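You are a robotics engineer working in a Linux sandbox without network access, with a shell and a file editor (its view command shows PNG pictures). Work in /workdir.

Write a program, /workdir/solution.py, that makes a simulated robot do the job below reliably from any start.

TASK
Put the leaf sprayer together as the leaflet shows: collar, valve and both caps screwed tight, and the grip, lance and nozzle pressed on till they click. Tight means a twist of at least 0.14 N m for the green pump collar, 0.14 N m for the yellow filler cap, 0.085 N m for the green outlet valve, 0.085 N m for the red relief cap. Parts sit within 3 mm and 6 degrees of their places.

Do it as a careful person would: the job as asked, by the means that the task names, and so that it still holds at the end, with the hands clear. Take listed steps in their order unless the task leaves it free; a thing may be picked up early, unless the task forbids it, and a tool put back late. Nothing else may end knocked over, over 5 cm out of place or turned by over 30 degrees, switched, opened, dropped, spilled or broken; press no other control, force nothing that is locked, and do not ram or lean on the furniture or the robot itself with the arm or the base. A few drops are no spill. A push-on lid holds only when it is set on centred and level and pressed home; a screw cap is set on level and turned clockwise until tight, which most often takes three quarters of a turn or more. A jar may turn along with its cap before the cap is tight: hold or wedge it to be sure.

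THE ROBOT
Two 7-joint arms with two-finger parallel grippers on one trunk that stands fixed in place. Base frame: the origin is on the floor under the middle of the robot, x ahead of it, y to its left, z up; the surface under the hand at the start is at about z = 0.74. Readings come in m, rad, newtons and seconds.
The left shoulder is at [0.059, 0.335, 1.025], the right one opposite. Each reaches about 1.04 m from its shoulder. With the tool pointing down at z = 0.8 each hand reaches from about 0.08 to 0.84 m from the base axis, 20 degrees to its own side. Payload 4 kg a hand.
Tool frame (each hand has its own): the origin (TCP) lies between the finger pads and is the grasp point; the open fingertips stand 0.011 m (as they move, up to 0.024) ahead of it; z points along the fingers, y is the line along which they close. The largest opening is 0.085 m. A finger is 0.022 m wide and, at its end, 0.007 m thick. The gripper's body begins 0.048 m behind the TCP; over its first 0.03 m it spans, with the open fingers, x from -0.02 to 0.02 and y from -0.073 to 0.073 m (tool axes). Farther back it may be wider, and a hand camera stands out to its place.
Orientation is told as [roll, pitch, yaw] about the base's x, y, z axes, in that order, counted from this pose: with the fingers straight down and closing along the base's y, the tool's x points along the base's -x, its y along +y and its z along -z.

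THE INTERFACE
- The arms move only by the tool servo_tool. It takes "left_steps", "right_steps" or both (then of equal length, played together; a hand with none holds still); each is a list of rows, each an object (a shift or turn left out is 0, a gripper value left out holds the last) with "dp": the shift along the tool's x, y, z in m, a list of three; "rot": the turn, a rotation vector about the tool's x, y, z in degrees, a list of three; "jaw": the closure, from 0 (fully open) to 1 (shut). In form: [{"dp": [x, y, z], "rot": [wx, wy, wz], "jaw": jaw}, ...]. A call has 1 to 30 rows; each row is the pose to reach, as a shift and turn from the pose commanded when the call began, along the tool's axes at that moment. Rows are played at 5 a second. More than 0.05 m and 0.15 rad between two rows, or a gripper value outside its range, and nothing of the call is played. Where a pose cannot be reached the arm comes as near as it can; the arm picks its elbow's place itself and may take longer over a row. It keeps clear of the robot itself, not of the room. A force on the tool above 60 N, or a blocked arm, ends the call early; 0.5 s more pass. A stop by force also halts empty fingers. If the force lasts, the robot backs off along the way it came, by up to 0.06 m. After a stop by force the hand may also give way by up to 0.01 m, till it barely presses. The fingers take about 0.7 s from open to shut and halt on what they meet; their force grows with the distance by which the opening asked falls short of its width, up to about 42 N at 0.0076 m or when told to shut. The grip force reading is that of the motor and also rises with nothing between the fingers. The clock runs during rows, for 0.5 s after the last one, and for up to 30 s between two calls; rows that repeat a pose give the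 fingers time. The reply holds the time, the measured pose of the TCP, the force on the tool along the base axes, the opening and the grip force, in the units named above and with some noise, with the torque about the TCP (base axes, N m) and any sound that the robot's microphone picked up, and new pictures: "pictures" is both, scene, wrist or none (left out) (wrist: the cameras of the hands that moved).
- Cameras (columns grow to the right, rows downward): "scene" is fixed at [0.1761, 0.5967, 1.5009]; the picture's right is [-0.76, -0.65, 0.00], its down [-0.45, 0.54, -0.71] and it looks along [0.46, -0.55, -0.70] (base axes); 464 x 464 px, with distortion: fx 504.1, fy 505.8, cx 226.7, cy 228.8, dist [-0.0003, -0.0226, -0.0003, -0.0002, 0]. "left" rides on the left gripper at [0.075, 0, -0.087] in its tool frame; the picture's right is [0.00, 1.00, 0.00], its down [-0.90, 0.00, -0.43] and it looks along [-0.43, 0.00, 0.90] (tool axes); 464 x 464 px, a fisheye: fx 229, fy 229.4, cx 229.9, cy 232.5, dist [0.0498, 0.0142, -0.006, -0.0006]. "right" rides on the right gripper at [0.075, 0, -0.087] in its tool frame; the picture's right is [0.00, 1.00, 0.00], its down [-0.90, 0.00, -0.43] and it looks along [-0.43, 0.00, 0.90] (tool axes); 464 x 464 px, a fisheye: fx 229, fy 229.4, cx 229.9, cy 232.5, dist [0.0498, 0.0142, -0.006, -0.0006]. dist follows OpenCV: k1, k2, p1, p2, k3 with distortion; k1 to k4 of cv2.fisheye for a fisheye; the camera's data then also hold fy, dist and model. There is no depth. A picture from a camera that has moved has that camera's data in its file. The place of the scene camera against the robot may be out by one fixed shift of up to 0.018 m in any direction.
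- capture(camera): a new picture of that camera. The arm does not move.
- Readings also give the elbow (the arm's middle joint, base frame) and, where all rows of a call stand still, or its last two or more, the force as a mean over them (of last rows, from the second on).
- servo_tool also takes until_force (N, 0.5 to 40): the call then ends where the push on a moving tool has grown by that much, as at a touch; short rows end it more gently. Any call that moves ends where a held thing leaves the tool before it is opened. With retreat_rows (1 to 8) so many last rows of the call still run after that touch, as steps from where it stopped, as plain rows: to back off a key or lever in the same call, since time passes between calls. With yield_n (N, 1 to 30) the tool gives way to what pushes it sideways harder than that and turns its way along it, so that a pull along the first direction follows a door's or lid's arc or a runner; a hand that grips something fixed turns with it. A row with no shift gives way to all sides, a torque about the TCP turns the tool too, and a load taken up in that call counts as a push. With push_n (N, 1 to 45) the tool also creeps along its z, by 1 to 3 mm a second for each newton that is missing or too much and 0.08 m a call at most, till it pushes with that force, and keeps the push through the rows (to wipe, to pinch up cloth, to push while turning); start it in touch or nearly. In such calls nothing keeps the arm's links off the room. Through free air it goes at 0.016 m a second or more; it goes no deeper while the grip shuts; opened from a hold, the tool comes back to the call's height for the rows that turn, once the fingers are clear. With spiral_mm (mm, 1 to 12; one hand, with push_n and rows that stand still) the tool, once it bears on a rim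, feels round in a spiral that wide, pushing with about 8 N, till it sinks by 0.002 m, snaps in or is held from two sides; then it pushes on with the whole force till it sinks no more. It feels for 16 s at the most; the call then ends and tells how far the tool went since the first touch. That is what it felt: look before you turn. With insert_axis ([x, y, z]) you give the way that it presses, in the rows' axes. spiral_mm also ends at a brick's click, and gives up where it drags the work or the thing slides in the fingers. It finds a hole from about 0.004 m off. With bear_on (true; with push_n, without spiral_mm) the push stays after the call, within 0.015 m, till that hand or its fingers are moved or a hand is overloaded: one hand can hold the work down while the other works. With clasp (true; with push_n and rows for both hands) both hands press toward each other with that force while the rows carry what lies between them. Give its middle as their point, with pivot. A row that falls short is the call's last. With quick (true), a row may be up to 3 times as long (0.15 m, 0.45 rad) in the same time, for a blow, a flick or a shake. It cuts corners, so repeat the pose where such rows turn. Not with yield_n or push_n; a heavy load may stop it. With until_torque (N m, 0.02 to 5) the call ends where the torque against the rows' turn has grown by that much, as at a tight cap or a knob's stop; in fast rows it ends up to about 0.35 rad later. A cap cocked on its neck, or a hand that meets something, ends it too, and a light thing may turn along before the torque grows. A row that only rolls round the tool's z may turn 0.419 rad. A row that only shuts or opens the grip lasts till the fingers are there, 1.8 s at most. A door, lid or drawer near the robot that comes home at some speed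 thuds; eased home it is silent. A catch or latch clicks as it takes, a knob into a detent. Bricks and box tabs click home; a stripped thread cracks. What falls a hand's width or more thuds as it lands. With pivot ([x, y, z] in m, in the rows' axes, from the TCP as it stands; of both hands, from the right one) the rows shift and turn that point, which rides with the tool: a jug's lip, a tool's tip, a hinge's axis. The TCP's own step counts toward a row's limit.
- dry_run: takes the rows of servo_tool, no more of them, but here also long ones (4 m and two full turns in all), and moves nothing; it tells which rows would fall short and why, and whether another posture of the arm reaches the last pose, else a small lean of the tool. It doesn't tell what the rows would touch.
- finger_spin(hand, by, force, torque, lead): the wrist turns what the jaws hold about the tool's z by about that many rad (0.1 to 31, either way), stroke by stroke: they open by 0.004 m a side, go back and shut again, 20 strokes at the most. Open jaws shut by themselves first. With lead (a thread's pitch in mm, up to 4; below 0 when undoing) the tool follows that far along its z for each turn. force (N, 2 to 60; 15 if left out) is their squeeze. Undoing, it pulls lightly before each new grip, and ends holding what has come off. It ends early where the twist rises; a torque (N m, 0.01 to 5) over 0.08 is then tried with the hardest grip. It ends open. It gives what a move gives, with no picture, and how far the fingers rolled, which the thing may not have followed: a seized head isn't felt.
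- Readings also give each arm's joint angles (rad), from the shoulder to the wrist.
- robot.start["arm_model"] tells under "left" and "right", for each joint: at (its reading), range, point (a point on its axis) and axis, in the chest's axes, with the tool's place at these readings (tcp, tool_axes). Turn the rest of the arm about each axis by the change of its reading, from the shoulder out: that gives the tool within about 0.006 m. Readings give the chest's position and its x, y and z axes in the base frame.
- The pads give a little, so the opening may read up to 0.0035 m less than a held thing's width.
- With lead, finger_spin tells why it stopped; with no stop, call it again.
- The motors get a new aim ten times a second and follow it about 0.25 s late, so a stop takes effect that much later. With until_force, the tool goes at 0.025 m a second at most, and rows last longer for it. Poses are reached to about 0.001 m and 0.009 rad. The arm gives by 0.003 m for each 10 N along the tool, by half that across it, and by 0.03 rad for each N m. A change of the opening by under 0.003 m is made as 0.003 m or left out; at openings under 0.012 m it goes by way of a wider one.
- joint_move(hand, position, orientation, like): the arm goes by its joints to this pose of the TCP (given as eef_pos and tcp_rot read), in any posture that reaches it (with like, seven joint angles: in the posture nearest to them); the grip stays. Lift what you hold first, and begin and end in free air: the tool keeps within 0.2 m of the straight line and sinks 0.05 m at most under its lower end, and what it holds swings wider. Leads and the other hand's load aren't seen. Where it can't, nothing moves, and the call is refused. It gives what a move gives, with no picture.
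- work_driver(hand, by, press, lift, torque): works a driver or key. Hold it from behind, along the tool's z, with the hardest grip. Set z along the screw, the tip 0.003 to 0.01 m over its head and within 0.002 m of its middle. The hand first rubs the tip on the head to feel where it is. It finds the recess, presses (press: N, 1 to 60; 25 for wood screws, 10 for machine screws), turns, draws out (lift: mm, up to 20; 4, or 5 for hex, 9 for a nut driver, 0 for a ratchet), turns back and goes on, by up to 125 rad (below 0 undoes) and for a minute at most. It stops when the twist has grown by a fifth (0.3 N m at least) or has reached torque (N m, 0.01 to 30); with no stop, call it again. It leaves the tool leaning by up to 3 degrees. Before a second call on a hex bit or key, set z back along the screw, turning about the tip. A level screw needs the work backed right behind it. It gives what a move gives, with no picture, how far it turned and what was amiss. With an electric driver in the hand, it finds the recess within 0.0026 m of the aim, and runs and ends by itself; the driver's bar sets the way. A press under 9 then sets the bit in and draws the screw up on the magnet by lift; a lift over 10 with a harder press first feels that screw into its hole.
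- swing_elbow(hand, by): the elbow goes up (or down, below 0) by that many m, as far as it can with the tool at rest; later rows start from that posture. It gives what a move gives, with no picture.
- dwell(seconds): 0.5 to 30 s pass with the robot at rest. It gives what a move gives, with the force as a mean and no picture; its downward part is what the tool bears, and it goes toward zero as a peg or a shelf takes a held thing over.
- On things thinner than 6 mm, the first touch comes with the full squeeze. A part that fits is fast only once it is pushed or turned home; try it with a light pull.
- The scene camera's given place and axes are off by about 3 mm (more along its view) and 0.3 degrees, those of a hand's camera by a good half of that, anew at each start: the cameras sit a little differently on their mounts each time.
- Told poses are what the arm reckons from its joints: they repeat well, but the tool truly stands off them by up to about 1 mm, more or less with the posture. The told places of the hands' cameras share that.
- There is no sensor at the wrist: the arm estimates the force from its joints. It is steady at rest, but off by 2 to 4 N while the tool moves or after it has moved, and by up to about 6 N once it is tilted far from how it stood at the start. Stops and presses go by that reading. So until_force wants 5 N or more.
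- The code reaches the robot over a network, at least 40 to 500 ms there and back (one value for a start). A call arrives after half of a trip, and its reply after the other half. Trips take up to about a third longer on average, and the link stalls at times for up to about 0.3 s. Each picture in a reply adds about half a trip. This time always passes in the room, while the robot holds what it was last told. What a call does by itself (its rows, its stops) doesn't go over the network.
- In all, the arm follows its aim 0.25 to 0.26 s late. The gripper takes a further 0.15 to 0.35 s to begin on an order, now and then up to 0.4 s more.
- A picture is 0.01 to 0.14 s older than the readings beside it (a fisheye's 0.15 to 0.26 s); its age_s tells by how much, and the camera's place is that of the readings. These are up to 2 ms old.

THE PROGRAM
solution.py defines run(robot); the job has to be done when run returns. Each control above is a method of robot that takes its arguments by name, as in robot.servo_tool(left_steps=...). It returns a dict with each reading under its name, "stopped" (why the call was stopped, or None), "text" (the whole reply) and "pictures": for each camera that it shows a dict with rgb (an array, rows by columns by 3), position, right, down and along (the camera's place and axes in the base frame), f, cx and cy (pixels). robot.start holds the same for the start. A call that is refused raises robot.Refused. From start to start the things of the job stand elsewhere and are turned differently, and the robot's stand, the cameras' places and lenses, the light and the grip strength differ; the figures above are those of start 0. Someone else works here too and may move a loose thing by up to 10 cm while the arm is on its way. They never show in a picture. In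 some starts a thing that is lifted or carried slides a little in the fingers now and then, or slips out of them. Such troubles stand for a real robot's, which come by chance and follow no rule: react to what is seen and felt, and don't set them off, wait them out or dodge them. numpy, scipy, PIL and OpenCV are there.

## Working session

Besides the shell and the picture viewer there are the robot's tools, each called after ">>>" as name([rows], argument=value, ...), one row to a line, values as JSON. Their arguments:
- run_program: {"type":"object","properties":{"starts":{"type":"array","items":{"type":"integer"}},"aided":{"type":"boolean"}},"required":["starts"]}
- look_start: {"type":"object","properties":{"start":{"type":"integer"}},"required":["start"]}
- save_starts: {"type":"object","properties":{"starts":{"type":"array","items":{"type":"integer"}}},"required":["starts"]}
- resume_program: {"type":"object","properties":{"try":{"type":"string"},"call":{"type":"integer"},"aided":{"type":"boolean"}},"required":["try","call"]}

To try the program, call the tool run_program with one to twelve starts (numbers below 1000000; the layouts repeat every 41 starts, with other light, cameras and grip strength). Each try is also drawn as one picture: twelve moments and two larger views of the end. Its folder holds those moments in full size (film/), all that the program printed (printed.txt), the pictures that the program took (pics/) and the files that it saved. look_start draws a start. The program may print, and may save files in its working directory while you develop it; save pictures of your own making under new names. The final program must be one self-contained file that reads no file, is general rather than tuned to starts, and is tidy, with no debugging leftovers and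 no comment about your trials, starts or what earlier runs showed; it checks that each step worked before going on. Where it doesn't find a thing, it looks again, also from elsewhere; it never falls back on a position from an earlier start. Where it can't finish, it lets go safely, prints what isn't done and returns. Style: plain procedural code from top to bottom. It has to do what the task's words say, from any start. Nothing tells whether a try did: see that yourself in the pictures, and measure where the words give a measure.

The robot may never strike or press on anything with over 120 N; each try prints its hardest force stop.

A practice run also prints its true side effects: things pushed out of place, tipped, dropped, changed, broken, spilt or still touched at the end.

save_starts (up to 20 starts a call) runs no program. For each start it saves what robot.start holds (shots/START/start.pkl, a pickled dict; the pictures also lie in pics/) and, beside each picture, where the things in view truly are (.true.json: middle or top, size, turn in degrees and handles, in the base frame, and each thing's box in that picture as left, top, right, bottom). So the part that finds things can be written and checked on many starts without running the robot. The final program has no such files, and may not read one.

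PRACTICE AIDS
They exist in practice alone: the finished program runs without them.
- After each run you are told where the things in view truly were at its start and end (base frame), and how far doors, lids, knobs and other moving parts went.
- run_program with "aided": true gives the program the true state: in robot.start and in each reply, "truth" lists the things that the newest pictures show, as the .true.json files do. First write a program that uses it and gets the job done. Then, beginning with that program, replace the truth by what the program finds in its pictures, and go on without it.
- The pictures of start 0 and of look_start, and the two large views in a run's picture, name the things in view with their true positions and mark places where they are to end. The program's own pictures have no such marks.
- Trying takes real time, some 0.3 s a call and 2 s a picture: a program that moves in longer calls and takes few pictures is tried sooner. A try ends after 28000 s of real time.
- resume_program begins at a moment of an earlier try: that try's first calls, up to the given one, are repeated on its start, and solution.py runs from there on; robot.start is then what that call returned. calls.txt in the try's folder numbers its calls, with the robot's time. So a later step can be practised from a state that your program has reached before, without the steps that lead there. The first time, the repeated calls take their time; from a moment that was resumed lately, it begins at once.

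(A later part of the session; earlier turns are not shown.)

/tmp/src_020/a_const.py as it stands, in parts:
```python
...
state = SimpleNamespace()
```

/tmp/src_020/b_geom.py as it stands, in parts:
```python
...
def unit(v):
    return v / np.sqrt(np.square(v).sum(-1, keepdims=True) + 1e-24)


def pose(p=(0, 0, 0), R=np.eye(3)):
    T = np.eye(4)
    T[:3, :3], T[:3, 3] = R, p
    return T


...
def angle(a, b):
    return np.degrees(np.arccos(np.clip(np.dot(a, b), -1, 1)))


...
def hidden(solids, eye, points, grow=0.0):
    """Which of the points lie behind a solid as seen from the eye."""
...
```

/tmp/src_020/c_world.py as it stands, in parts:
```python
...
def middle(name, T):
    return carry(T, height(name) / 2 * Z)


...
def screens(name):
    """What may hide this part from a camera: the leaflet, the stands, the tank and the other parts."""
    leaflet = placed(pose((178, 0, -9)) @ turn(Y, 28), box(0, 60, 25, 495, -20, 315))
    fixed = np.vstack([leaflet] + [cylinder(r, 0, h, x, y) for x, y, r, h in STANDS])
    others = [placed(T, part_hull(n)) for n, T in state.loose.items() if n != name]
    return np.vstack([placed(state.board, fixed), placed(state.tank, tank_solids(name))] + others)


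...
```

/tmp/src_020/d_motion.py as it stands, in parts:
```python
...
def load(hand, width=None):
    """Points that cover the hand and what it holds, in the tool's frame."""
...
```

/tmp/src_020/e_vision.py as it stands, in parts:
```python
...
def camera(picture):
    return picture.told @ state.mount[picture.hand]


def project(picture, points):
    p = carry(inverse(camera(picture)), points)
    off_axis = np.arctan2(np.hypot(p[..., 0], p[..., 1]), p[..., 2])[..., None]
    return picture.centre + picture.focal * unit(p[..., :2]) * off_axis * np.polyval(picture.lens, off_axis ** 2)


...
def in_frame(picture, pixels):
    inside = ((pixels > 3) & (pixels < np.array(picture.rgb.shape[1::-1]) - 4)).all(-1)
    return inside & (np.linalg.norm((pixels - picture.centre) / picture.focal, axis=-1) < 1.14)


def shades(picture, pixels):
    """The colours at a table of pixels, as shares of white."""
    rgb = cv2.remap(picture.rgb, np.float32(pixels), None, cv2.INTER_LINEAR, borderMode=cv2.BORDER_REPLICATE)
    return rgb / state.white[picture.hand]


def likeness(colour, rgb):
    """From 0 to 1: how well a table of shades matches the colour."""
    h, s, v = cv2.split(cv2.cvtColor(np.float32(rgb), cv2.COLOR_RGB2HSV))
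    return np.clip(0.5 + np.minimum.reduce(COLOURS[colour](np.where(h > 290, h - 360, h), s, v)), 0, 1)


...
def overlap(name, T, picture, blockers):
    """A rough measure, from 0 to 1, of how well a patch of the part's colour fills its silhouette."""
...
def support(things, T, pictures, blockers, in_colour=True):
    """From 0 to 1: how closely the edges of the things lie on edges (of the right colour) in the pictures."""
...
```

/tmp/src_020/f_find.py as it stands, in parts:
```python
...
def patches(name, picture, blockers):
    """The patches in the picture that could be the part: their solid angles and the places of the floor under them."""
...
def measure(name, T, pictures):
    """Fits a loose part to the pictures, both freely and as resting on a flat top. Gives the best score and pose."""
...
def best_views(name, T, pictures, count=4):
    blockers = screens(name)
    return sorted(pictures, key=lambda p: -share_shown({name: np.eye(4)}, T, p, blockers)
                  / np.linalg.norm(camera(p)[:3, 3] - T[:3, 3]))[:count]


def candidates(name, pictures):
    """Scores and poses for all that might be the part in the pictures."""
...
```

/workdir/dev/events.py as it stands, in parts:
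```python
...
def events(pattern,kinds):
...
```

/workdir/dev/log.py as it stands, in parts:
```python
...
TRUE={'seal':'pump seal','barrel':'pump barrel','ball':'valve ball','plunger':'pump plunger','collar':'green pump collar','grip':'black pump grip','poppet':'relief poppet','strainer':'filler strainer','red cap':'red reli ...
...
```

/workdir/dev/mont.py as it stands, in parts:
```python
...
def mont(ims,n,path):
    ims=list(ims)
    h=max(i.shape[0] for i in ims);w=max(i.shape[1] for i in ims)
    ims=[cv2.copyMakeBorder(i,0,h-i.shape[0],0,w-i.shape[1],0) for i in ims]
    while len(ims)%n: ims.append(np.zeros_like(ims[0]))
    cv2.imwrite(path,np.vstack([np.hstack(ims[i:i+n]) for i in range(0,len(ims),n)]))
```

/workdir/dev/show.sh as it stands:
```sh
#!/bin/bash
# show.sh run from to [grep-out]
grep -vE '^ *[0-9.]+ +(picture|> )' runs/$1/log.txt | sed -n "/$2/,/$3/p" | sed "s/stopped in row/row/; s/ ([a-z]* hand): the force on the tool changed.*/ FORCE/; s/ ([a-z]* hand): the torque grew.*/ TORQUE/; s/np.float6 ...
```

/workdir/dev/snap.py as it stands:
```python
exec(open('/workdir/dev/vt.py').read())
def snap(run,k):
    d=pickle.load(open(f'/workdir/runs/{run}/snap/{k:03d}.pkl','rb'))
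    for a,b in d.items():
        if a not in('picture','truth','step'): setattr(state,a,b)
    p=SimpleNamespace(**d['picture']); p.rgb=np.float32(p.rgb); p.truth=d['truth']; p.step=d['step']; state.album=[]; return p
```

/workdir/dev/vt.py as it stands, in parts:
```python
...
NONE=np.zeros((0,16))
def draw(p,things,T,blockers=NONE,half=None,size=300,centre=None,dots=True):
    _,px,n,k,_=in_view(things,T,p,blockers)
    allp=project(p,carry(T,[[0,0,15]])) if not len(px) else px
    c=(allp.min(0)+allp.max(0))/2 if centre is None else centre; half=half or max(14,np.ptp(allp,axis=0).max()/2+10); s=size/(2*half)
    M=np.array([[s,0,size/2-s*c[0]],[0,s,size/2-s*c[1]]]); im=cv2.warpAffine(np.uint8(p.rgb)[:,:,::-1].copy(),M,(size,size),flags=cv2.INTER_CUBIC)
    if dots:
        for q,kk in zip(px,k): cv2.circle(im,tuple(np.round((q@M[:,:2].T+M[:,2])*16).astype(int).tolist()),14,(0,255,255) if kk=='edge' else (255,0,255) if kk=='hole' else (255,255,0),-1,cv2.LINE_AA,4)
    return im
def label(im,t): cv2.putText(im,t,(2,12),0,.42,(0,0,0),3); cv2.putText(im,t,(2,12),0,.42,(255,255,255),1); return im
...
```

>>> run_program(starts=[2,3,5,8,13,15,17,20,26,32,34,36], aided=true)

```text
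start 2: the program ran to its end; ended at 1118 s after 593 calls; force stops 0; side effects: none; picture: runs/020_start2/film.png
truly, at the start (base frame, m): pump seal middle [0.443, 0.003, 0.744], turned 103.0 degrees; pump barrel middle [0.667, 0.485, 0.788], turned 115.0 degrees; valve ball middle [0.467, 0.293, 0.749], turned -147.0 degrees; pump plunger middle [0.72, 0.31, 0.803], turned -90.0 degrees; filler strainer middle [0.805, 0.005, 0.775], turned -177.0 degrees; dip tube middle [0.76, -0.3, 0.802], turned -90.0 degrees; nozzle filter middle [0.439, -0.08, 0.749], turned -57.0 degrees; relief poppet middle [0.515, 0.42, 0.763], turned 23.0 degrees; green pump collar middle [0.63, 0.279, 0.765], turned 20.0 degrees; black pump grip middle [0.668, 0.185, 0.763], turned 6.0 degrees; yellow filler cap middle [0.683, -0.337, 0.762], turned -58.0 degrees; green outlet valve middle [0.489, -0.176, 0.757], turned -148.0 degrees; brass lance middle [0.73, 0.39, 0.793], turned -90.0 degrees; orange nozzle middle [0.644, -0.16, 0.759], turned 155.0 degrees; red relief cap middle [0.513, -0.28, 0.763], turned -96.0 degrees; sprayer tank middle [0.66, 0.025, 0.81], turned -90.0 degrees
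truly, at the end (base frame, m): green pump collar middle [0.67, 0.107, 0.87], turned 8.0 degrees; black pump grip middle [0.671, 0.106, 0.918], turned -28.0 degrees; yellow filler cap middle [0.643, -0.008, 0.863], turned -39.0 degrees; green outlet valve middle [0.69, 0.043, 0.878], turned -113.0 degrees; brass lance middle [0.692, 0.043, 0.94], turned -151.0 degrees; orange nozzle middle [0.685, 0.044, 0.991], turned -106.0 degrees; red relief cap middle [0.622, 0.059, 0.863], turned -64.0 degrees; muslin middle [0.596, -0.544, 0.757], its own corners [[0.703, -0.48, 0.741], [0.662, -0.585, 0.741], [0.623, -0.685, 0.761], [0.449, -0.472, 0.741]], 38% lying open
Trouble: the plunger does not come to its seat
Trouble: the right hand was stopped on its way
Trouble: the lance has slipped
The sprayer is put together.

start 3: the program ran to its end; ended at 964 s after 547 calls; force stops 0; side effects: none; picture: runs/020_start3/film.png
truly, at the start (base frame, m): pump seal middle [0.499, 0.139, 0.75], turned 147.0 degrees; pump barrel middle [0.781, 0.391, 0.797], turned 12.0 degrees; valve ball middle [0.527, 0.33, 0.758], turned -6.0 degrees; pump plunger middle [0.72, 0.26, 0.803], turned -90.0 degrees; filler strainer middle [0.771, -0.01, 0.775], turned 162.0 degrees; dip tube middle [0.76, -0.35, 0.802], turned -90.0 degrees; nozzle filter middle [0.489, -0.355, 0.749], turned -90.0 degrees; relief poppet middle [0.553, 0.394, 0.763], turned -17.0 degrees; green pump collar middle [0.634, 0.152, 0.765], turned 154.0 degrees; black pump grip middle [0.784, 0.122, 0.763], turned -146.0 degrees; yellow filler cap middle [0.663, -0.409, 0.761], turned -1.0 degrees; green outlet valve middle [0.484, -0.268, 0.753], turned 153.0 degrees; brass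 lance middle [0.73, 0.34, 0.793], turned -90.0 degrees; orange nozzle middle [0.605, -0.327, 0.759], turned 155.0 degrees; red relief cap middle [0.57, -0.414, 0.754], turned 104.0 degrees; sprayer tank middle [0.66, -0.025, 0.81], turned -90.0 degrees
truly, at the end (base frame, m): green pump collar middle [0.661, 0.052, 0.87], turned 102.0 degrees; black pump grip middle [0.66, 0.051, 0.918], turned -158.0 degrees; yellow filler cap middle [0.623, -0.06, 0.863], turned 15.0 degrees; green outlet valve middle [0.674, -0.014, 0.878], turned -103.0 degrees; brass lance middle [0.676, -0.014, 0.94], turned -133.0 degrees; orange nozzle middle [0.67, -0.011, 0.991], turned -109.0 degrees; red relief cap middle [0.608, 0.009, 0.863], turned 114.0 degrees; muslin middle [0.597, -0.593, 0.757], its own corners [[0.703, -0.529, 0.741], [0.662, -0.635, 0.741], [0.624, -0.735, 0.761], [0.45, -0.522, 0.741]], 38% lying open
Trouble: the nozzle lies otherwise than it seemed
The sprayer is put together.

start 5: the program ran to its end; ended at 1000 s after 549 calls; force stops 0; side effects: none; picture: runs/020_start5/film.png
truly, at the start (base frame, m): pump seal middle [0.558, -0.045, 0.753], turned 153.0 degrees; pump barrel middle [0.664, 0.342, 0.797], turned 82.0 degrees; valve ball middle [0.484, 0.173, 0.749], turned -86.0 degrees; pump plunger middle [0.72, 0.21, 0.803], turned -90.0 degrees; filler strainer middle [0.885, -0.192, 0.766], turned 82.0 degrees; dip tube middle [0.76, -0.4, 0.802], turned -90.0 degrees; nozzle filter middle [0.547, -0.189, 0.758], turned 139.0 degrees; relief poppet middle [0.56, 0.333, 0.763], turned 50.0 degrees; green pump collar middle [0.662, 0.154, 0.765], turned 95.0 degrees; black pump grip middle [0.783, 0.226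, 0.763], turned -97.0 degrees; yellow filler cap middle [0.62, -0.407, 0.762], turned -161.0 degrees; green outlet valve middle [0.485, -0.333, 0.753], turned -2.0 degrees; brass lance middle [0.73, 0.29, 0.793], turned -90.0 degrees; orange nozzle middle [0.663, -0.252, 0.759], turned 157.0 degrees; red relief cap middle [0.523, -0.485, 0.754], turned 166.0 degrees; sprayer tank middle [0.66, -0.075, 0.81], turned -90.0 degrees
truly, at the end (base frame, m): green pump collar middle [0.676, 0.013, 0.87], turned 61.0 degrees; black pump grip middle [0.676, 0.014, 0.918], turned -138.0 degrees; yellow filler cap middle [0.638, -0.099, 0.863], turned -121.0 degrees; green outlet valve middle [0.689, -0.053, 0.878], turned -101.0 degrees; brass lance middle [0.691, -0.054, 0.94], turned -59.0 degrees; orange nozzle middle [0.685, -0.051, 0.991], turned -109.0 degrees; red relief cap middle [0.623, -0.03, 0.863], turned -108.0 degrees; muslin middle [0.596, -0.644, 0.757], its own corners [[0.703, -0.58, 0.741], [0.662, -0.685, 0.741], [0.623, -0.785, 0.761], [0.449, -0.572, 0.741]], 38% lying open
Trouble: the plunger does not come to its seat
Trouble: the poppet was not where it had been
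The sprayer is put together.

start 8: the program ran to its end; ended at 948 s after 535 calls; force stops 0; side effects: none; picture: runs/020_start8/film.png
truly, at the start (base frame, m): pump seal middle [0.485, -0.036, 0.753], turned -127.0 degrees; pump barrel middle [0.692, 0.342, 0.797], turned -107.0 degrees; valve ball middle [0.473, 0.294, 0.758], turned 75.0 degrees; pump plunger middle [0.67, 0.21, 0.803], turned -90.0 degrees; filler strainer middle [0.701, -0.518, 0.762], turned -6.0 degrees; dip tube middle [0.71, -0.4, 0.802], turned -90.0 degrees; nozzle filter middle [0.44, -0.251, 0.749], turned -166.0 degrees; relief poppet middle [0.447, 0.219, 0.754], turned 18.0 degrees; green pump collar middle [0.593, 0.216, 0.765], turned -104.0 degrees; black pump grip middle [0.573, 0.106, 0.763], turned 170.0 degrees; yellow filler cap middle [0.624, -0.382, 0.762], turned 2.0 degrees; green outlet valve middle [0.494, -0.475, 0.753], turned 105.0 degrees; brass lance middle [0.68, 0.29, 0.793], turned -90.0 degrees; orange nozzle middle [0.635, -0.467, 0.754], turned -96.0 degrees; red relief cap middle [0.549, -0.269, 0.763], turned -138.0 degrees; sprayer tank middle [0.61, -0.075, 0.81], turned -90.0 degrees
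truly, at the end (base frame, m): green pump collar middle [0.629, 0.017, 0.87], turned -127.0 degrees; black pump grip middle [0.63, 0.016, 0.918], turned 99.0 degrees; yellow filler cap middle [0.593, -0.095, 0.863], turned -13.0 degrees; green outlet valve middle [0.643, -0.048, 0.878], turned -105.0 degrees; brass lance middle [0.645, -0.049, 0.94], turned -69.0 degrees; orange nozzle middle [0.639, -0.047, 0.991], turned -109.0 degrees; red relief cap middle [0.577, -0.027, 0.863], turned -97.0 degrees; muslin middle [0.547, -0.643, 0.757], its own corners [[0.653, -0.579, 0.741], [0.612, -0.685, 0.741], [0.574, -0.785, 0.761], [0.4, -0.572, 0.741]], 38% lying open
Trouble: the strainer does not come to its seat
The sprayer is put together.

start 13: the program ran to its end; ended at 1013 s after 545 calls; force stops 0; side effects: none; picture: runs/020_start13/film.png
truly, at the start (base frame, m): pump seal middle [0.497, -0.085, 0.749], turned 97.0 degrees; pump barrel middle [0.775, -0.061, 0.797], turned -27.0 degrees; valve ball middle [0.466, 0.101, 0.749], turned -176.0 degrees; pump plunger middle [0.72, 0.16, 0.803], turned -90.0 degrees; filler strainer middle [0.862, -0.293, 0.763], turned 75.0 degrees; dip tube middle [0.76, -0.45, 0.802], turned -90.0 degrees; nozzle filter middle [0.567, -0.252, 0.758], turned -70.0 degrees; relief poppet middle [0.585, 0.16, 0.763], turned -75.0 degrees; green pump collar middle [0.674, 0.259, 0.765], turned -72.0 degrees; black pump grip middle [0.687, 0.089, 0.764], turned 53.0 degrees; yellow filler cap middle [0.68, -0.293, 0.762], turned 0.0 degrees; green outlet valve middle [0.489, -0.315, 0.758], turned -50.0 degrees; brass lance middle [0.73, 0.24, 0.793], turned -90.0 degrees; orange nozzle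 middle [0.68, -0.485, 0.759], turned -146.0 degrees; red relief cap middle [0.459, -0.263, 0.754], turned -158.0 degrees; sprayer tank middle [0.66, -0.125, 0.81], turned -90.0 degrees
truly, at the end (base frame, m): nozzle filter middle [0.695, -0.107, 0.983], turned -88.0 degrees; green pump collar middle [0.68, -0.04, 0.87], turned -90.0 degrees; yellow filler cap middle [0.641, -0.152, 0.863], turned -16.0 degrees; green outlet valve middle [0.697, -0.106, 0.878], turned 114.0 degrees; brass lance middle [0.695, -0.107, 0.94], turned -70.0 degrees; orange nozzle middle [0.688, -0.105, 0.991], turned -107.0 degrees; muslin middle [0.597, -0.693, 0.757], its own corners [[0.703, -0.629, 0.741], [0.662, -0.735, 0.741], [0.624, -0.835, 0.761], [0.45, -0.622, 0.741]], 38% lying open
Trouble: the grip was not where it had been
Trouble: the valve was not where it had been
Trouble: the fingers missed the valve
Trouble: the valve was not where it had been
Trouble: the nozzle lies otherwise than it seemed
The sprayer is put together.

start 15: the program ran to its end; ended at 660 s after 203 calls; force stops 0; side effects: none; picture: runs/020_start15/film.png
truly, at the start (base frame, m): pump seal middle [0.45, 0.004, 0.75], turned 127.0 degrees; pump barrel middle [0.73, -0.117, 0.797], turned -61.0 degrees; valve ball middle [0.528, 0.086, 0.758], turned 16.0 degrees; pump plunger middle [0.67, 0.11, 0.803], turned -90.0 degrees; filler strainer middle [0.728, -0.613, 0.762], turned -174.0 degrees; dip tube middle [0.71, -0.5, 0.802], turned -90.0 degrees; nozzle filter middle [0.467, -0.441, 0.758], turned 167.0 degrees; relief poppet middle [0.394, 0.088, 0.754], turned -13.0 degrees; green pump collar middle [0.591, 0.232, 0.765], turned 131.0 degrees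; black pump grip middle [0.726, 0.3, 0.755], turned -131.0 degrees; yellow filler cap middle [0.632, -0.565, 0.759], turned 16.0 degrees; green outlet valve middle [0.368, -0.421, 0.753], turned -180.0 degrees; brass lance middle [0.68, 0.19, 0.793], turned -90.0 degrees; orange nozzle middle [0.582, -0.458, 0.759], turned -154.0 degrees; red relief cap middle [0.463, -0.508, 0.763], turned 15.0 degrees; sprayer tank middle [0.61, -0.175, 0.81], turned -90.0 degrees
truly, at the end (base frame, m): filler strainer middle [0.728, -0.613, 0.762], turned -174.0 degrees; dip tube middle [0.71, -0.5, 0.802], turned -90.0 degrees; nozzle filter middle [0.467, -0.441, 0.758], turned 167.0 degrees; relief poppet middle [0.394, 0.088, 0.754], turned -13.0 degrees; green pump collar middle [0.609, -0.093, 0.87], turned 25.0 degrees; black pump grip middle [0.608, -0.093, 0.918], turned 180.0 degrees; yellow filler cap middle [0.632, -0.565, 0.759], turned 16.0 degrees; green outlet valve middle [0.368, -0.421, 0.753], turned -180.0 degrees; brass lance middle [0.68, 0.19, 0.793], turned -90.0 degrees; orange nozzle middle [0.582, -0.458, 0.759], turned -155.0 degrees; red relief cap middle [0.463, -0.508, 0.763], turned 15.0 degrees; muslin middle [0.547, -0.743, 0.757], its own corners [[0.653, -0.679, 0.741], [0.612, -0.785, 0.741], [0.574, -0.885, 0.761], [0.4, -0.672, 0.741]], 38% lying open
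Trouble: no hand can take the poppet
Trouble: no hand can take the poppet
Trouble: no hand can take the poppet
Trouble: no hand can take the poppet
Trouble: no hand can take the poppet
Trouble: no hand can take the poppet
Trouble: no hand can take the poppet
Not done: poppet, strainer, red cap, yellow cap, dip tube, valve, lance, filter, nozzle

start 17: the program ran to its end; ended at 949 s after 510 calls; force stops 0; side effects: none; picture: runs/020_start17/film.png
truly, at the start (base frame, m): pump seal middle [0.468, 0.003, 0.744], turned -138.0 degrees; pump barrel middle [0.773, 0.349, 0.797], turned -135.0 degrees; valve ball middle [0.476, 0.172, 0.749], turned 54.0 degrees; pump plunger middle [0.72, 0.21, 0.803], turned -90.0 degrees; filler strainer middle [0.866, -0.112, 0.762], turned -95.0 degrees; dip tube middle [0.76, -0.4, 0.802], turned -90.0 degrees; nozzle filter middle [0.597, -0.34, 0.758], turned -123.0 degrees; relief poppet middle [0.532, 0.276, 0.763], turned 23.0 degrees; green pump collar middle [0.622, 0.227, 0.765], turned 14.0 degrees; black pump grip middle [0.636, 0.302, 0.763], turned -151.0 degrees; yellow filler cap middle [0.68, -0.35, 0.762], turned -90.0 degrees; green outlet valve middle [0.502, -0.151, 0.758], turned -161.0 degrees; brass lance middle [0.73, 0.29, 0.793], turned -90.0 degrees; orange nozzle middle [0.683, -0.263, 0.759], turned 172.0 degrees; red relief cap middle [0.569, -0.235, 0.763], turned 169.0 degrees; sprayer tank middle [0.66, -0.075, 0.81], turned -90.0 degrees
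truly, at the end (base frame, m): pump plunger middle [0.68, 0.002, 0.861], turned -164.0 degrees; green pump collar middle [0.68, 0.003, 0.87], turned -60.0 degrees; black pump grip middle [0.68, 0.002, 0.918], turned -100.0 degrees; yellow filler cap middle [0.644, -0.11, 0.863], turned -107.0 degrees; green outlet valve middle [0.695, -0.061, 0.878], turned -150.0 degrees; brass lance middle [0.697, -0.063, 0.94], turned -131.0 degrees; orange nozzle middle [0.69, -0.061, 0.991], turned -107.0 degrees; red relief cap middle [0.628, -0.042, 0.863], turned -165.0 degrees; muslin middle [0.597, -0.643, 0.757], its own corners [[0.703, -0.579, 0.741], [0.662, -0.685, 0.741], [0.624, -0.785, 0.761], [0.45, -0.572, 0.741]], 38% lying open
The sprayer is put together.

start 20: the program ran to its end; ended at 948 s after 521 calls; force stops 0; side effects: none; picture: runs/020_start20/film.png
truly, at the start (base frame, m): pump seal middle [0.532, 0.161, 0.753], turned -42.0 degrees; pump barrel middle [0.774, 0.228, 0.797], turned -5.0 degrees; valve ball middle [0.588, 0.409, 0.758], turned -153.0 degrees; pump plunger middle [0.72, 0.31, 0.803], turned -90.0 degrees; filler strainer middle [0.871, -0.14, 0.766], turned 80.0 degrees; dip tube middle [0.76, -0.3, 0.802], turned -90.0 degrees; nozzle filter middle [0.533, -0.341, 0.758], turned 107.0 degrees; relief poppet middle [0.573, 0.473, 0.754], turned -49.0 degrees; green pump collar middle [0.64, 0.338, 0.765], turned -16.0 degrees; black pump grip middle [0.655, 0.492, 0.755], turned 95.0 degrees; yellow filler cap middle [0.629, -0.397, 0.754], turned -115.0 degrees; green outlet valve middle [0.536, -0.1, 0.762], turned 140.0 degrees; brass lance middle [0.73, 0.39, 0.793], turned -90.0 degrees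; orange nozzle middle [0.675, -0.227, 0.759], turned -39.0 degrees; red relief cap middle [0.546, -0.291, 0.763], turned 118.0 degrees; sprayer tank middle [0.66, 0.025, 0.81], turned -90.0 degrees
truly, at the end (base frame, m): pump plunger middle [0.672, 0.099, 0.861], turned -135.0 degrees; green pump collar middle [0.672, 0.1, 0.87], turned -100.0 degrees; black pump grip middle [0.673, 0.099, 0.918], turned 35.0 degrees; yellow filler cap middle [0.63, -0.011, 0.863], turned -74.0 degrees; green outlet valve middle [0.682, 0.033, 0.878], turned -108.0 degrees; brass lance middle [0.685, 0.033, 0.94], turned -155.0 degrees; orange nozzle middle [0.678, 0.035, 0.991], turned -111.0 degrees; red relief cap middle [0.617, 0.058, 0.863], turned 113.0 degrees; muslin middle [0.596, -0.544, 0.757], its own corners [[0.703, -0.48, 0.741], [0.662, -0.585, 0.741], [0.623, -0.685, 0.761], [0.449, -0.472, 0.741]], 38% lying open
Trouble: the valve has slipped
The sprayer is put together.

start 26: the program ran to its end; ended at 931 s after 485 calls; force stops 0; side effects: none; picture: runs/020_start26/film.png
truly, at the start (base frame, m): pump seal middle [0.56, 0.07, 0.753], turned -90.0 degrees; pump barrel middle [0.754, 0.108, 0.797], turned -109.0 degrees; valve ball middle [0.375, 0.122, 0.749], turned 90.0 degrees; pump plunger middle [0.72, 0.16, 0.803], turned -90.0 degrees; filler strainer middle [0.86, -0.176, 0.762], turned -79.0 degrees; dip tube middle [0.76, -0.45, 0.802], turned -90.0 degrees; nozzle filter middle [0.525, -0.315, 0.758], turned 154.0 degrees; relief poppet middle [0.579, 0.258, 0.763], turned -127.0 degrees; green pump collar middle [0.772, 0.014, 0.765], turned 34.0 degrees; black pump grip middle [0.714, 0.29, 0.763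], turned 117.0 degrees; yellow filler cap middle [0.669, -0.512, 0.76], turned -55.0 degrees; green outlet valve middle [0.474, -0.181, 0.756], turned 177.0 degrees; brass lance middle [0.73, 0.24, 0.793], turned -90.0 degrees; orange nozzle middle [0.653, -0.352, 0.759], turned 30.0 degrees; red relief cap middle [0.43, -0.245, 0.754], turned -50.0 degrees; sprayer tank middle [0.66, -0.125, 0.81], turned -90.0 degrees
truly, at the end (base frame, m): green pump collar middle [0.665, -0.054, 0.87], turned 16.0 degrees; black pump grip middle [0.666, -0.055, 0.918], turned 104.0 degrees; yellow filler cap middle [0.629, -0.166, 0.863], turned -59.0 degrees; green outlet valve middle [0.68, -0.122, 0.878], turned -36.0 degrees; brass lance middle [0.682, -0.12, 0.94], turned -72.0 degrees; orange nozzle middle [0.675, -0.118, 0.99], turned -108.0 degrees; red relief cap middle [0.613, -0.098, 0.863], turned -115.0 degrees; muslin middle [0.597, -0.693, 0.757], its own corners [[0.703, -0.629, 0.741], [0.662, -0.735, 0.741], [0.624, -0.835, 0.761], [0.45, -0.622, 0.741]], 38% lying open
The sprayer is put together.

start 32: the program ran to its end; ended at 1260 s after 526 calls; force stops 0; side effects: none; picture: runs/020_start32/film.png
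truly, at the start (base frame, m): pump seal middle [0.456, -0.058, 0.744], turned -92.0 degrees; pump barrel middle [0.786, 0.061, 0.797], turned -22.0 degrees; valve ball middle [0.513, 0.236, 0.758], turned 8.0 degrees; pump plunger middle [0.72, 0.16, 0.803], turned -90.0 degrees; filler strainer middle [0.771, -0.171, 0.775], turned 52.0 degrees; dip tube middle [0.76, -0.45, 0.802], turned -90.0 degrees; nozzle filter middle [0.46, -0.228, 0.749], turned -23.0 degrees; relief poppet middle [0.586, 0.271, 0.763], turned 48.0 degrees; green pump collar middle [0.709, 0.321, 0.762], turned -54.0 degrees; black pump grip middle [0.657, 0.242, 0.763], turned 117.0 degrees; yellow filler cap middle [0.659, -0.544, 0.754], turned -121.0 degrees; green outlet valve middle [0.569, -0.274, 0.762], turned -93.0 degrees; brass lance middle [0.73, 0.24, 0.793], turned -90.0 degrees; orange nozzle middle [0.613, -0.412, 0.759], turned -7.0 degrees; red relief cap middle [0.499, -0.539, 0.754], turned -47.0 degrees; sprayer tank middle [0.66, -0.125, 0.81], turned -90.0 degrees
truly, at the end (base frame, m): pump plunger middle [0.674, -0.046, 0.861], turned 78.0 degrees; green pump collar middle [0.675, -0.047, 0.87], turned -158.0 degrees; black pump grip middle [0.673, -0.046, 0.918], turned 114.0 degrees; yellow filler cap middle [0.646, -0.161, 0.863], turned -133.0 degrees; green outlet valve middle [0.696, -0.109, 0.878], turned 162.0 degrees; brass lance middle [0.696, -0.112, 0.94], turned -108.0 degrees; orange nozzle middle [0.689, -0.11, 0.99], turned -102.0 degrees; red relief cap middle [0.626, -0.094, 0.863], turned -31.0 degrees; muslin middle [0.597, -0.693, 0.757], its own corners [[0.703, -0.629, 0.741], [0.662, -0.735, 0.741], [0.624, -0.835, 0.761], [0.45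, -0.622, 0.741]], 38% lying open
Trouble: the left hand was stopped on its way
Trouble: the fingers missed the collar
Trouble: the collar was not where it had been
Trouble: the nozzle lies otherwise than it seemed
The sprayer is put together.

start 34: the program ran to its end; ended at 983 s after 528 calls; force stops 0; side effects: none; picture: runs/020_start34/film.png
truly, at the start (base frame, m): pump seal middle [0.447, 0.069, 0.75], turned -122.0 degrees; pump barrel middle [0.679, 0.405, 0.758], turned 56.0 degrees; valve ball middle [0.497, 0.313, 0.758], turned -165.0 degrees; pump plunger middle [0.67, 0.21, 0.803], turned -90.0 degrees; filler strainer middle [0.832, -0.142, 0.766], turned 133.0 degrees; dip tube middle [0.71, -0.4, 0.802], turned -90.0 degrees; nozzle filter middle [0.437, -0.32, 0.749], turned -44.0 degrees; relief poppet middle [0.417, 0.206, 0.754], turned -119.0 degrees; green pump collar middle [0.632, 0.372, 0.761], turned -54.0 degrees; black pump grip middle [0.571, 0.251, 0.763], turned 52.0 degrees; yellow filler cap middle [0.625, -0.498, 0.754], turned 109.0 degrees; green outlet valve middle [0.479, -0.365, 0.762], turned -139.0 degrees; brass lance middle [0.68, 0.29, 0.793], turned -90.0 degrees; orange nozzle middle [0.567, -0.318, 0.759], turned -84.0 degrees; red relief cap middle [0.509, -0.233, 0.763], turned 98.0 degrees; sprayer tank middle [0.61, -0.075, 0.81], turned -90.0 degrees
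truly, at the end (base frame, m): pump plunger middle [0.61, 0.001, 0.861], turned -119.0 degrees; green pump collar middle [0.611, 0.001, 0.87], turned -127.0 degrees; black pump grip middle [0.61, 0.0, 0.918], turned -53.0 degrees; yellow filler cap middle [0.575, -0.111, 0.863], turned 152.0 degrees; green outlet valve middle [0.626, -0.064, 0.878], turned -120.0 degrees; brass lance middle [0.628, -0.065, 0.94], turned -46.0 degrees; orange nozzle middle [0.621, -0.063, 0.991], turned -109.0 degrees; red relief cap middle [0.559, -0.043, 0.863], turned 139.0 degrees; muslin middle [0.546, -0.644, 0.757], its own corners [[0.653, -0.58, 0.741], [0.612, -0.685, 0.741], [0.573, -0.785, 0.761], [0.399, -0.572, 0.741]], 38% lying open
Trouble: the collar was not where it had been
The sprayer is put together.

start 36: the program ran to its end; ended at 965 s after 493 calls; force stops 0; side effects: none; picture: runs/020_start36/film.png
truly, at the start (base frame, m): pump seal middle [0.541, 0.14, 0.753], turned 146.0 degrees; pump barrel middle [0.762, 0.231, 0.797], turned 99.0 degrees; valve ball middle [0.579, 0.324, 0.758], turned 166.0 degrees; pump plunger middle [0.72, 0.31, 0.803], turned -90.0 degrees; filler strainer middle [0.782, -0.071, 0.775], turned -108.0 degrees; dip tube middle [0.76, -0.3, 0.802], turned -90.0 degrees; nozzle filter middle [0.54, -0.342, 0.758], turned 168.0 degrees; relief poppet middle [0.525, 0.302, 0.763], turned 62.0 degrees; green pump collar middle [0.672, 0.192, 0.765], turned -86.0 degrees; black pump grip middle [0.761, 0.114, 0.763], turned -39.0 degrees; yellow filler cap middle [0.678, -0.282, 0.762], turned -115.0 degrees; green outlet valve middle [0.49, -0.316, 0.753], turned -26.0 degrees; brass lance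 middle [0.73, 0.39, 0.793], turned -90.0 degrees; orange nozzle middle [0.613, -0.372, 0.75], turned -90.0 degrees; red relief cap middle [0.565, -0.11, 0.763], turned 75.0 degrees; sprayer tank middle [0.66, 0.025, 0.81], turned -90.0 degrees
truly, at the end (base frame, m): green pump collar middle [0.671, 0.108, 0.87], turned -130.0 degrees; black pump grip middle [0.67, 0.107, 0.918], turned -30.0 degrees; yellow filler cap middle [0.632, -0.003, 0.863], turned -109.0 degrees; green outlet valve middle [0.684, 0.043, 0.878], turned -135.0 degrees; brass lance middle [0.686, 0.041, 0.94], turned -177.0 degrees; orange nozzle middle [0.679, 0.044, 0.991], turned -110.0 degrees; red relief cap middle [0.618, 0.065, 0.863], turned 116.0 degrees; muslin middle [0.597, -0.543, 0.757], its own corners [[0.703, -0.479, 0.741], [0.662, -0.585, 0.741], [0.624, -0.685, 0.761], [0.45, -0.472, 0.741]], 38% lying open
The sprayer is put together.
```

```bash
cd /workdir; cat > dev/final.py <<'EOF'
import sys,glob,re,numpy as np
HOME={'seal':115,'barrel':35,'ball':39,'plunger':58,'collar':105,'grip':155,'poppet':93,'strainer':70,'red cap':100.4,'yellow cap':101,'dip tube':15,'valve':100,'lance':147,'filter':225,'nozzle':225}
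for f in sorted(glob.glob(f'/workdir/runs/{sys.argv[1]}/log.txt')):
    out=[]; t=open(f).read()
    for n,v,tl,y in re.findall(r'FINAL ([a-z ]+) TRUE seat \[([^]]*)\] tilt (\d+) relyaw (-?\d+)',t):
        v=np.array(v.split(),float); v[2]-=HOME[n]
        if n=='nozzle': v[0]+=7; out.append('nozyaw %s'%y)
        if np.hypot(*v[:2])>(3.3 if n=='valve' else 1.6) or abs(v[2])>1.1 or int(tl)>2: out.append('%s %s tilt %s'%(n,v.round(1).tolist(),tl))
    turned={}; step=None
    for l in t.split('\n'):
        if '=== MOUNT' in l: step=l.split('MOUNT ')[1][0]
        m=re.search(r'tank_follows \S+ turned (\d+)',l)
        if m: turned[step]=int(m[1])
    k=re.search(r'FINAL tank \(\S+ (\S+),',t)
    print(f.split('/')[-2],len(re.findall('FINAL.*TRUE',t)),*out,list(turned.values()),'tank',k and float(k[1])+90,re.findall('END.*',t))
EOF
python dev/final.py '020*'; cat /tmp/x/mc_lay.txt /tmp/x/mc_drop.txt | wc -l; ls runs/020_start15/snap | tail -3; dev/show.sh 020_start15 'MOUNT poppet' 'END' | grep -v "#" | head -20
```

```text
020_start13 15 grip [1.4, -1.6, -0.1] tilt 1 nozyaw 2 [728, 728, 726, 735] tank -19.0 ['END real 2297 cpu 158']
020_start15 6 [724] tank -3.0 ['END real 1512 cpu 315']
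020_start17 15 ball [-0.7, 1.0, 0.0] tilt 8 nozyaw 0 [727, 728, 730, 732] tank -17.0 ['END real 2278 cpu 148']
020_start2 15 ball [1.0, 0.9, 0.0] tilt 16 grip [1.5, -1.1, -0.1] tilt 1 nozyaw -3 [723, 726, 724, 732] tank -13.0 ['END real 2561 cpu 173']
020_start20 14 ball [-1.5, -1.6, 0.0] tilt 40 nozyaw 0 [726, 727, 728, 739] tank -21.0 ['END real 2335 cpu 168']
020_start26 14 ball [-0.9, 0.3, 0.0] tilt 88 grip [1.6, -1.0, -0.1] tilt 1 nozyaw 0 [724, 726, 724, 719] tank -18.0 ['END real 2217 cpu 151']
020_start3 14 ball [1.6, 2.2, 0.0] tilt 3 nozyaw -1 nozzle [0.3, 0.8, 0.4] tilt 4 [733, 728, 724, 747] tank -18.0 ['END real 2332 cpu 157']
020_start32 15 ball [0.8, 0.2, 0.0] tilt 3 grip [-2.4, 0.4, -0.1] tilt 1 nozyaw 2 [724, 723, 728, 728] tank -14.0 ['END real 2600 cpu 150']
020_start34 15 ball [0.2, 1.3, 0.0] tilt 4 grip [0.1, -1.9, -0.1] tilt 1 nozyaw -2 [725, 732, 724, 744] tank -17.0 ['END real 2308 cpu 152']
020_start36 14 ball [1.4, 1.6, 0.0] tilt 3 nozyaw -1 [725, 728, 724, 723] tank -19.0 ['END real 2240 cpu 199']
020_start5 14 ball [0.1, -1.0, 0.0] tilt 15 nozyaw 0 [727, 728, 724, 726] tank -19.0 ['END real 2402 cpu 151']
020_start8 15 ball [-0.9, 0.3, 0.0] tilt 6 grip [1.6, -1.0, -0.1] tilt 1 nozyaw -1 [735, 728, 724, 730] tank -18.0 ['END real 2198 cpu 144']
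248
step_poppet_5.pkl
step_poppet_6.pkl
step_seal_0.pkl
 387.2 === MOUNT poppet call 165
 387.2 plan_move None cpu 1.4
 387.2 plan_move None cpu 2.0
 387.2 plan_move None cpu 2.6
 387.2 plan_move None cpu 1.5
 387.2 plan_move None cpu 2.0
 387.2 plan_move None cpu 2.6
 387.2 plan_move None
 401.4 track_tank True sup 0.90 at [606.6 -151.3 748.5] -2.7 err [0.2 -0.7 -0.1] 0.3
 401.4 === MOUNT poppet call 167
 411.0 track_tank False sup 0.00 at [606.6 -151.3 748.5] -2.7
 411.0 search_parts missing [] cpu 1.5
 411.0 plan_move None cpu 5.4
 411.0 plan_move None cpu 5.7
 411.0 plan_move None cpu 6.4
 411.0 plan_move None cpu 5.7
 411.0 plan_move None cpu 5.7
 411.0 plan_move None cpu 6.4
 411.0 plan_move None
 444.5 track_tank True sup 0.91 at [605.7 -150. 748.4] -2.4 err [-0.7 0.6 -0.2] 0.6
```

```bash
cd /workdir; cat > dev/step.py <<'EOF'
exec(open('/workdir/dev/events.py').read())
def step(run,name,k=0):
    d=pickle.load(open(f'/workdir/runs/{run}/snap/step_{name}_{k}.pkl','rb'))
    for a,b in d.items(): setattr(state,a,b)
    state.album=[]
EOF
python - <<'EOF'
exec(open('/workdir/dev/step.py').read())
for k in range(4):
    step('020_start15','poppet',k)
    print(k,{n:(middle(n,T).round().tolist(),round(angle(T[:3,2],Z))) for n,T in state.loose.items() if k==0 or n=='poppet'},state.lost)
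EOF
grep -n "search_parts\|picture" runs/020_start15/log.txt | sed -n '14,20p;50,75p' | cut -c1-100
```

```text
0 {'red cap': ([463.0, -507.0, 763.0], 0), 'lance': ([681.0, 190.0, 793.0], 0), 'yellow cap': ([632.0, -563.0, 757.0], 11), 'valve': ([370.0, -420.0, 754.0], 95), 'strainer': ([728.0, -612.0, 763.0], 83), 'filter': ([467.0, -440.0, 758.0], 0), 'dip tube': ([710.0, -499.0, 802.0], 0), 'nozzle': ([588.0, -454.0, 761.0], 90), 'poppet': ([711.0, -496.0, 758.0], 90)} {}
1 {} {'poppet': array([ 711. , -495.9,  758.1])}
2 {} {'poppet': array([ 716.3, -494.6,  762.6])}
3 {} {'poppet': array([ 716.9, -494.7,  762.6])}
39:  52.2  picture 14
41:  54.7  picture 15
43:  58.1  picture 16
44:  58.1  search_parts missing [] cpu 65.5
51:  98.1  picture 17
58: 110.3  picture 18
65: 116.8 picture 19
254: 347.9   picture 49
266: 361.4  picture 50
273: 373.4  picture 51
296: 401.4   picture 52
303: 411.0  picture 53
305: 411.0  search_parts missing [] cpu 1.5
316: 444.5   picture 54
321: 448.2  picture 55
323: 448.2  search_parts missing [] cpu 1.3
334: 481.8   picture 56
339: 485.5  picture 57
341: 485.5  search_parts missing [] cpu 1.3
352: 519.0   picture 58
357: 522.6  picture 59
359: 522.6  search_parts missing [] cpu 1.2
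370: 556.1   picture 60
375: 560.0  picture 61
377: 560.0  search_parts missing [] cpu 1.3
388: 593.4   picture 62
393: 597.0  picture 63
395: 597.0  search_parts missing [] cpu 1.1
406: 630.5   picture 64
413: 641.1 picture 65
416: 649.5 picture 66
418: 652.5 picture 67
```

```bash
cd /workdir; python - <<'EOF'
exec(open('/workdir/dev/step.py').read())
step('020_start15','seal',0)
P=[pic('020_start15',k) for k in range(3,17)]
loose=dict(state.loose); state.loose={}
c=np.array([394,88,754.]); ims=[]
for k,p in zip(range(3,17),P):
    px=project(p,c); eye=camera(p)[:3,3]
    vis=in_frame(p,px) and not hidden(p.hands,eye,c[None])[0]
    print(k,px,vis,round(np.linalg.norm(eye-c)))
    if vis: ims.append(label(draw(p,{'poppet':np.eye(4)},pose(c-14*Z),NONE,half=40,centre=px,size=240,dots=False),str(k)))
for s,T in sorted(candidates('poppet',P),key=lambda c:-c[0]): print(round(s,2),middle('poppet',T),round(angle(T[:3,2],Z)))
T=loose['poppet']
for p in best_views('poppet',T,P,2): ims.append(draw(p,{'poppet':np.eye(4)},T,NONE,half=40,size=240))
mont(ims,5,'/tmp/m.png')
EOF
```

```text
3 [269.3 -76.7] False 365
4 [ 17.  200.1] True 412
5 [267.  353.5] True 450
6 [358.5 372. ] False 563
7 [366.7 372.2] True 737
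8 [430.6 313. ] True 668
9 [344.7 311.9] False 474
10 [453.8 278.5] True 401
11 [136.8 380.1] False 431
12 [-22.   35.1] False 356
13 [151.  375.6] False 472
14 [278.  329.2] True 460
15 [267.2 252.3] True 342
16 [183.7 269.9] True 362
0.47 [ 711.  -495.9  758.1] 90
0.44 [ 711.7 -497.2  757.1] 78
0.4 [ 706.3 -490.8  762.6] 0
0.35 [671.4  16.7 758.1] 90
0.33 [ 713.8 -498.5  758.1] 90
0.3 [673.3  15.3 758.1] 90
0.25 [453.6 217.4 748.5] 78
0.22 [453.7 203.5 748.5] 78
0.19 [669.5  13.9 762.6] 0
0.19 [763.4 -30.  757.1] 78
0.16 [ 492.2 -669.4  748.5] 78
0.15 [ 487.8 -669.2  749.5] 90
0.14 [ 486.9 -669.7  749.5] 90
```

View /tmp/m.png

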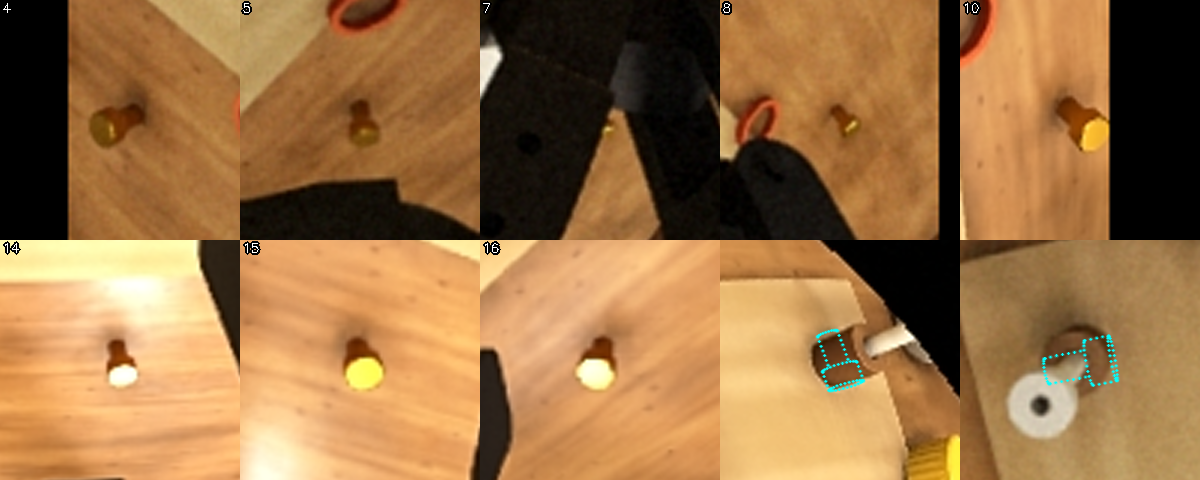

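```bash
cd /workdir; python - <<'EOF'
exec(open('/workdir/dev/step.py').read())
step('020_start15','seal',0)
P=[pic('020_start15',k) for k in range(3,17)]
state.loose={}; print(state.white)
c=np.array([394,88,754.]); ims=[]; B=screens('poppet'); T0=pose(c-14*Z)
for k,p in zip(range(3,17),P):
    if k not in(4,5,10,14,15,16): continue
    sp=[(round(f),pl.round()) for f,pl,w in patches('poppet',p,B)]
    print(k,len(sp),[s for s in sp if np.linalg.norm(s[1][:2]-c[:2])<40],'overlap %.2f sup %.2f %.2f'%(overlap('poppet',T0,p,B),support({'poppet':np.eye(4)},T0,[p],B),support({'poppet':np.eye(4)},T0,[p],B,False)))
    pts=np.array([c+[0,0,14],c+[0,0,8]+9.5*unit((camera(p)[:3,3]-c)*[1,1,0]),c+[0,0,-8]+5.5*unit((camera(p)[:3,3]-c)*[1,1,0]),c+[25,25,-14]])
    print('   hsv',cv2.cvtColor(np.float32(shades(p,project(p,pts)[None])),cv2.COLOR_RGB2HSV)[0].round(2).tolist())
    q=SimpleNamespace(**vars(p)); q.rgb=np.repeat(255*likeness('brass',p.rgb/state.white[p.hand])[...,None],3,2)
    ims.append(label(draw(q,{'poppet':np.eye(4)},T0,NONE,half=40,centre=project(p,c),size=200),str(k)))
print(measure('poppet',T0,best_views('poppet',T0,P))[0])
mont(ims,6,'/tmp/m.png')
EOF
```

```text
{'left': array([255. , 255. , 253.4], dtype=float32), 'right': array([212.3, 204.3, 181.2], dtype=float32)}
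4 8 [] overlap 0.02 sup 0.39 0.69
   hsv [[36.650001525878906, 0.9100000262260437, 0.5299999713897705], [27.0, 0.9800000190734863, 0.5199999809265137], [24.049999237060547, 0.9900000095367432, 0.3400000035762787], [27.6299991607666, 0.6299999952316284, 0.7200000286102295]]
5 10 [] overlap -0.18 sup 0.12 0.36
   hsv [[36.83000183105469, 0.8899999856948853, 0.5600000023841858], [25.350000381469727, 1.0, 0.44999998807907104], [26.579999923706055, 1.0, 0.3499999940395355], [28.15999984741211, 0.6600000262260437, 0.6700000166893005]]
10 14 [] overlap 0.00 sup 0.32 0.69
   hsv [[41.15999984741211, 0.8100000023841858, 0.9700000286102295], [27.649999618530273, 1.0, 0.5699999928474426], [25.389999389648438, 0.9900000095367432, 0.4099999964237213], [27.770000457763672, 0.6000000238418579, 0.800000011920929]]
14 20 [(470, array([382.,  86., 740.]))] overlap 0.13 sup 0.26 0.85
   hsv [[60.0, 0.009999999776482582, 1.0], [27.299999237060547, 0.9900000095367432, 0.550000011920929], [23.540000915527344, 0.9700000286102295, 0.4399999976158142], [30.600000381469727, 0.38999998569488525, 0.9900000095367432]]
15 9 [] overlap 0.26 sup 0.41 0.75
   hsv [[60.18000030517578, 0.6100000143051147, 1.0], [24.68000030517578, 1.0, 0.4300000071525574], [23.09000015258789, 1.0, 0.38999998569488525], [28.299999237060547, 0.5600000023841858, 0.8999999761581421]]
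16 15 [] overlap 0.39 sup 0.45 0.74
   hsv [[59.790000915527344, 0.15000000596046448, 1.0], [25.299999237060547, 1.0, 0.4300000071525574], [23.799999237060547, 0.9599999785423279, 0.4099999964237213], [27.549999237060547, 0.41999998688697815, 0.9200000166893005]]
0.41384666983632473
```

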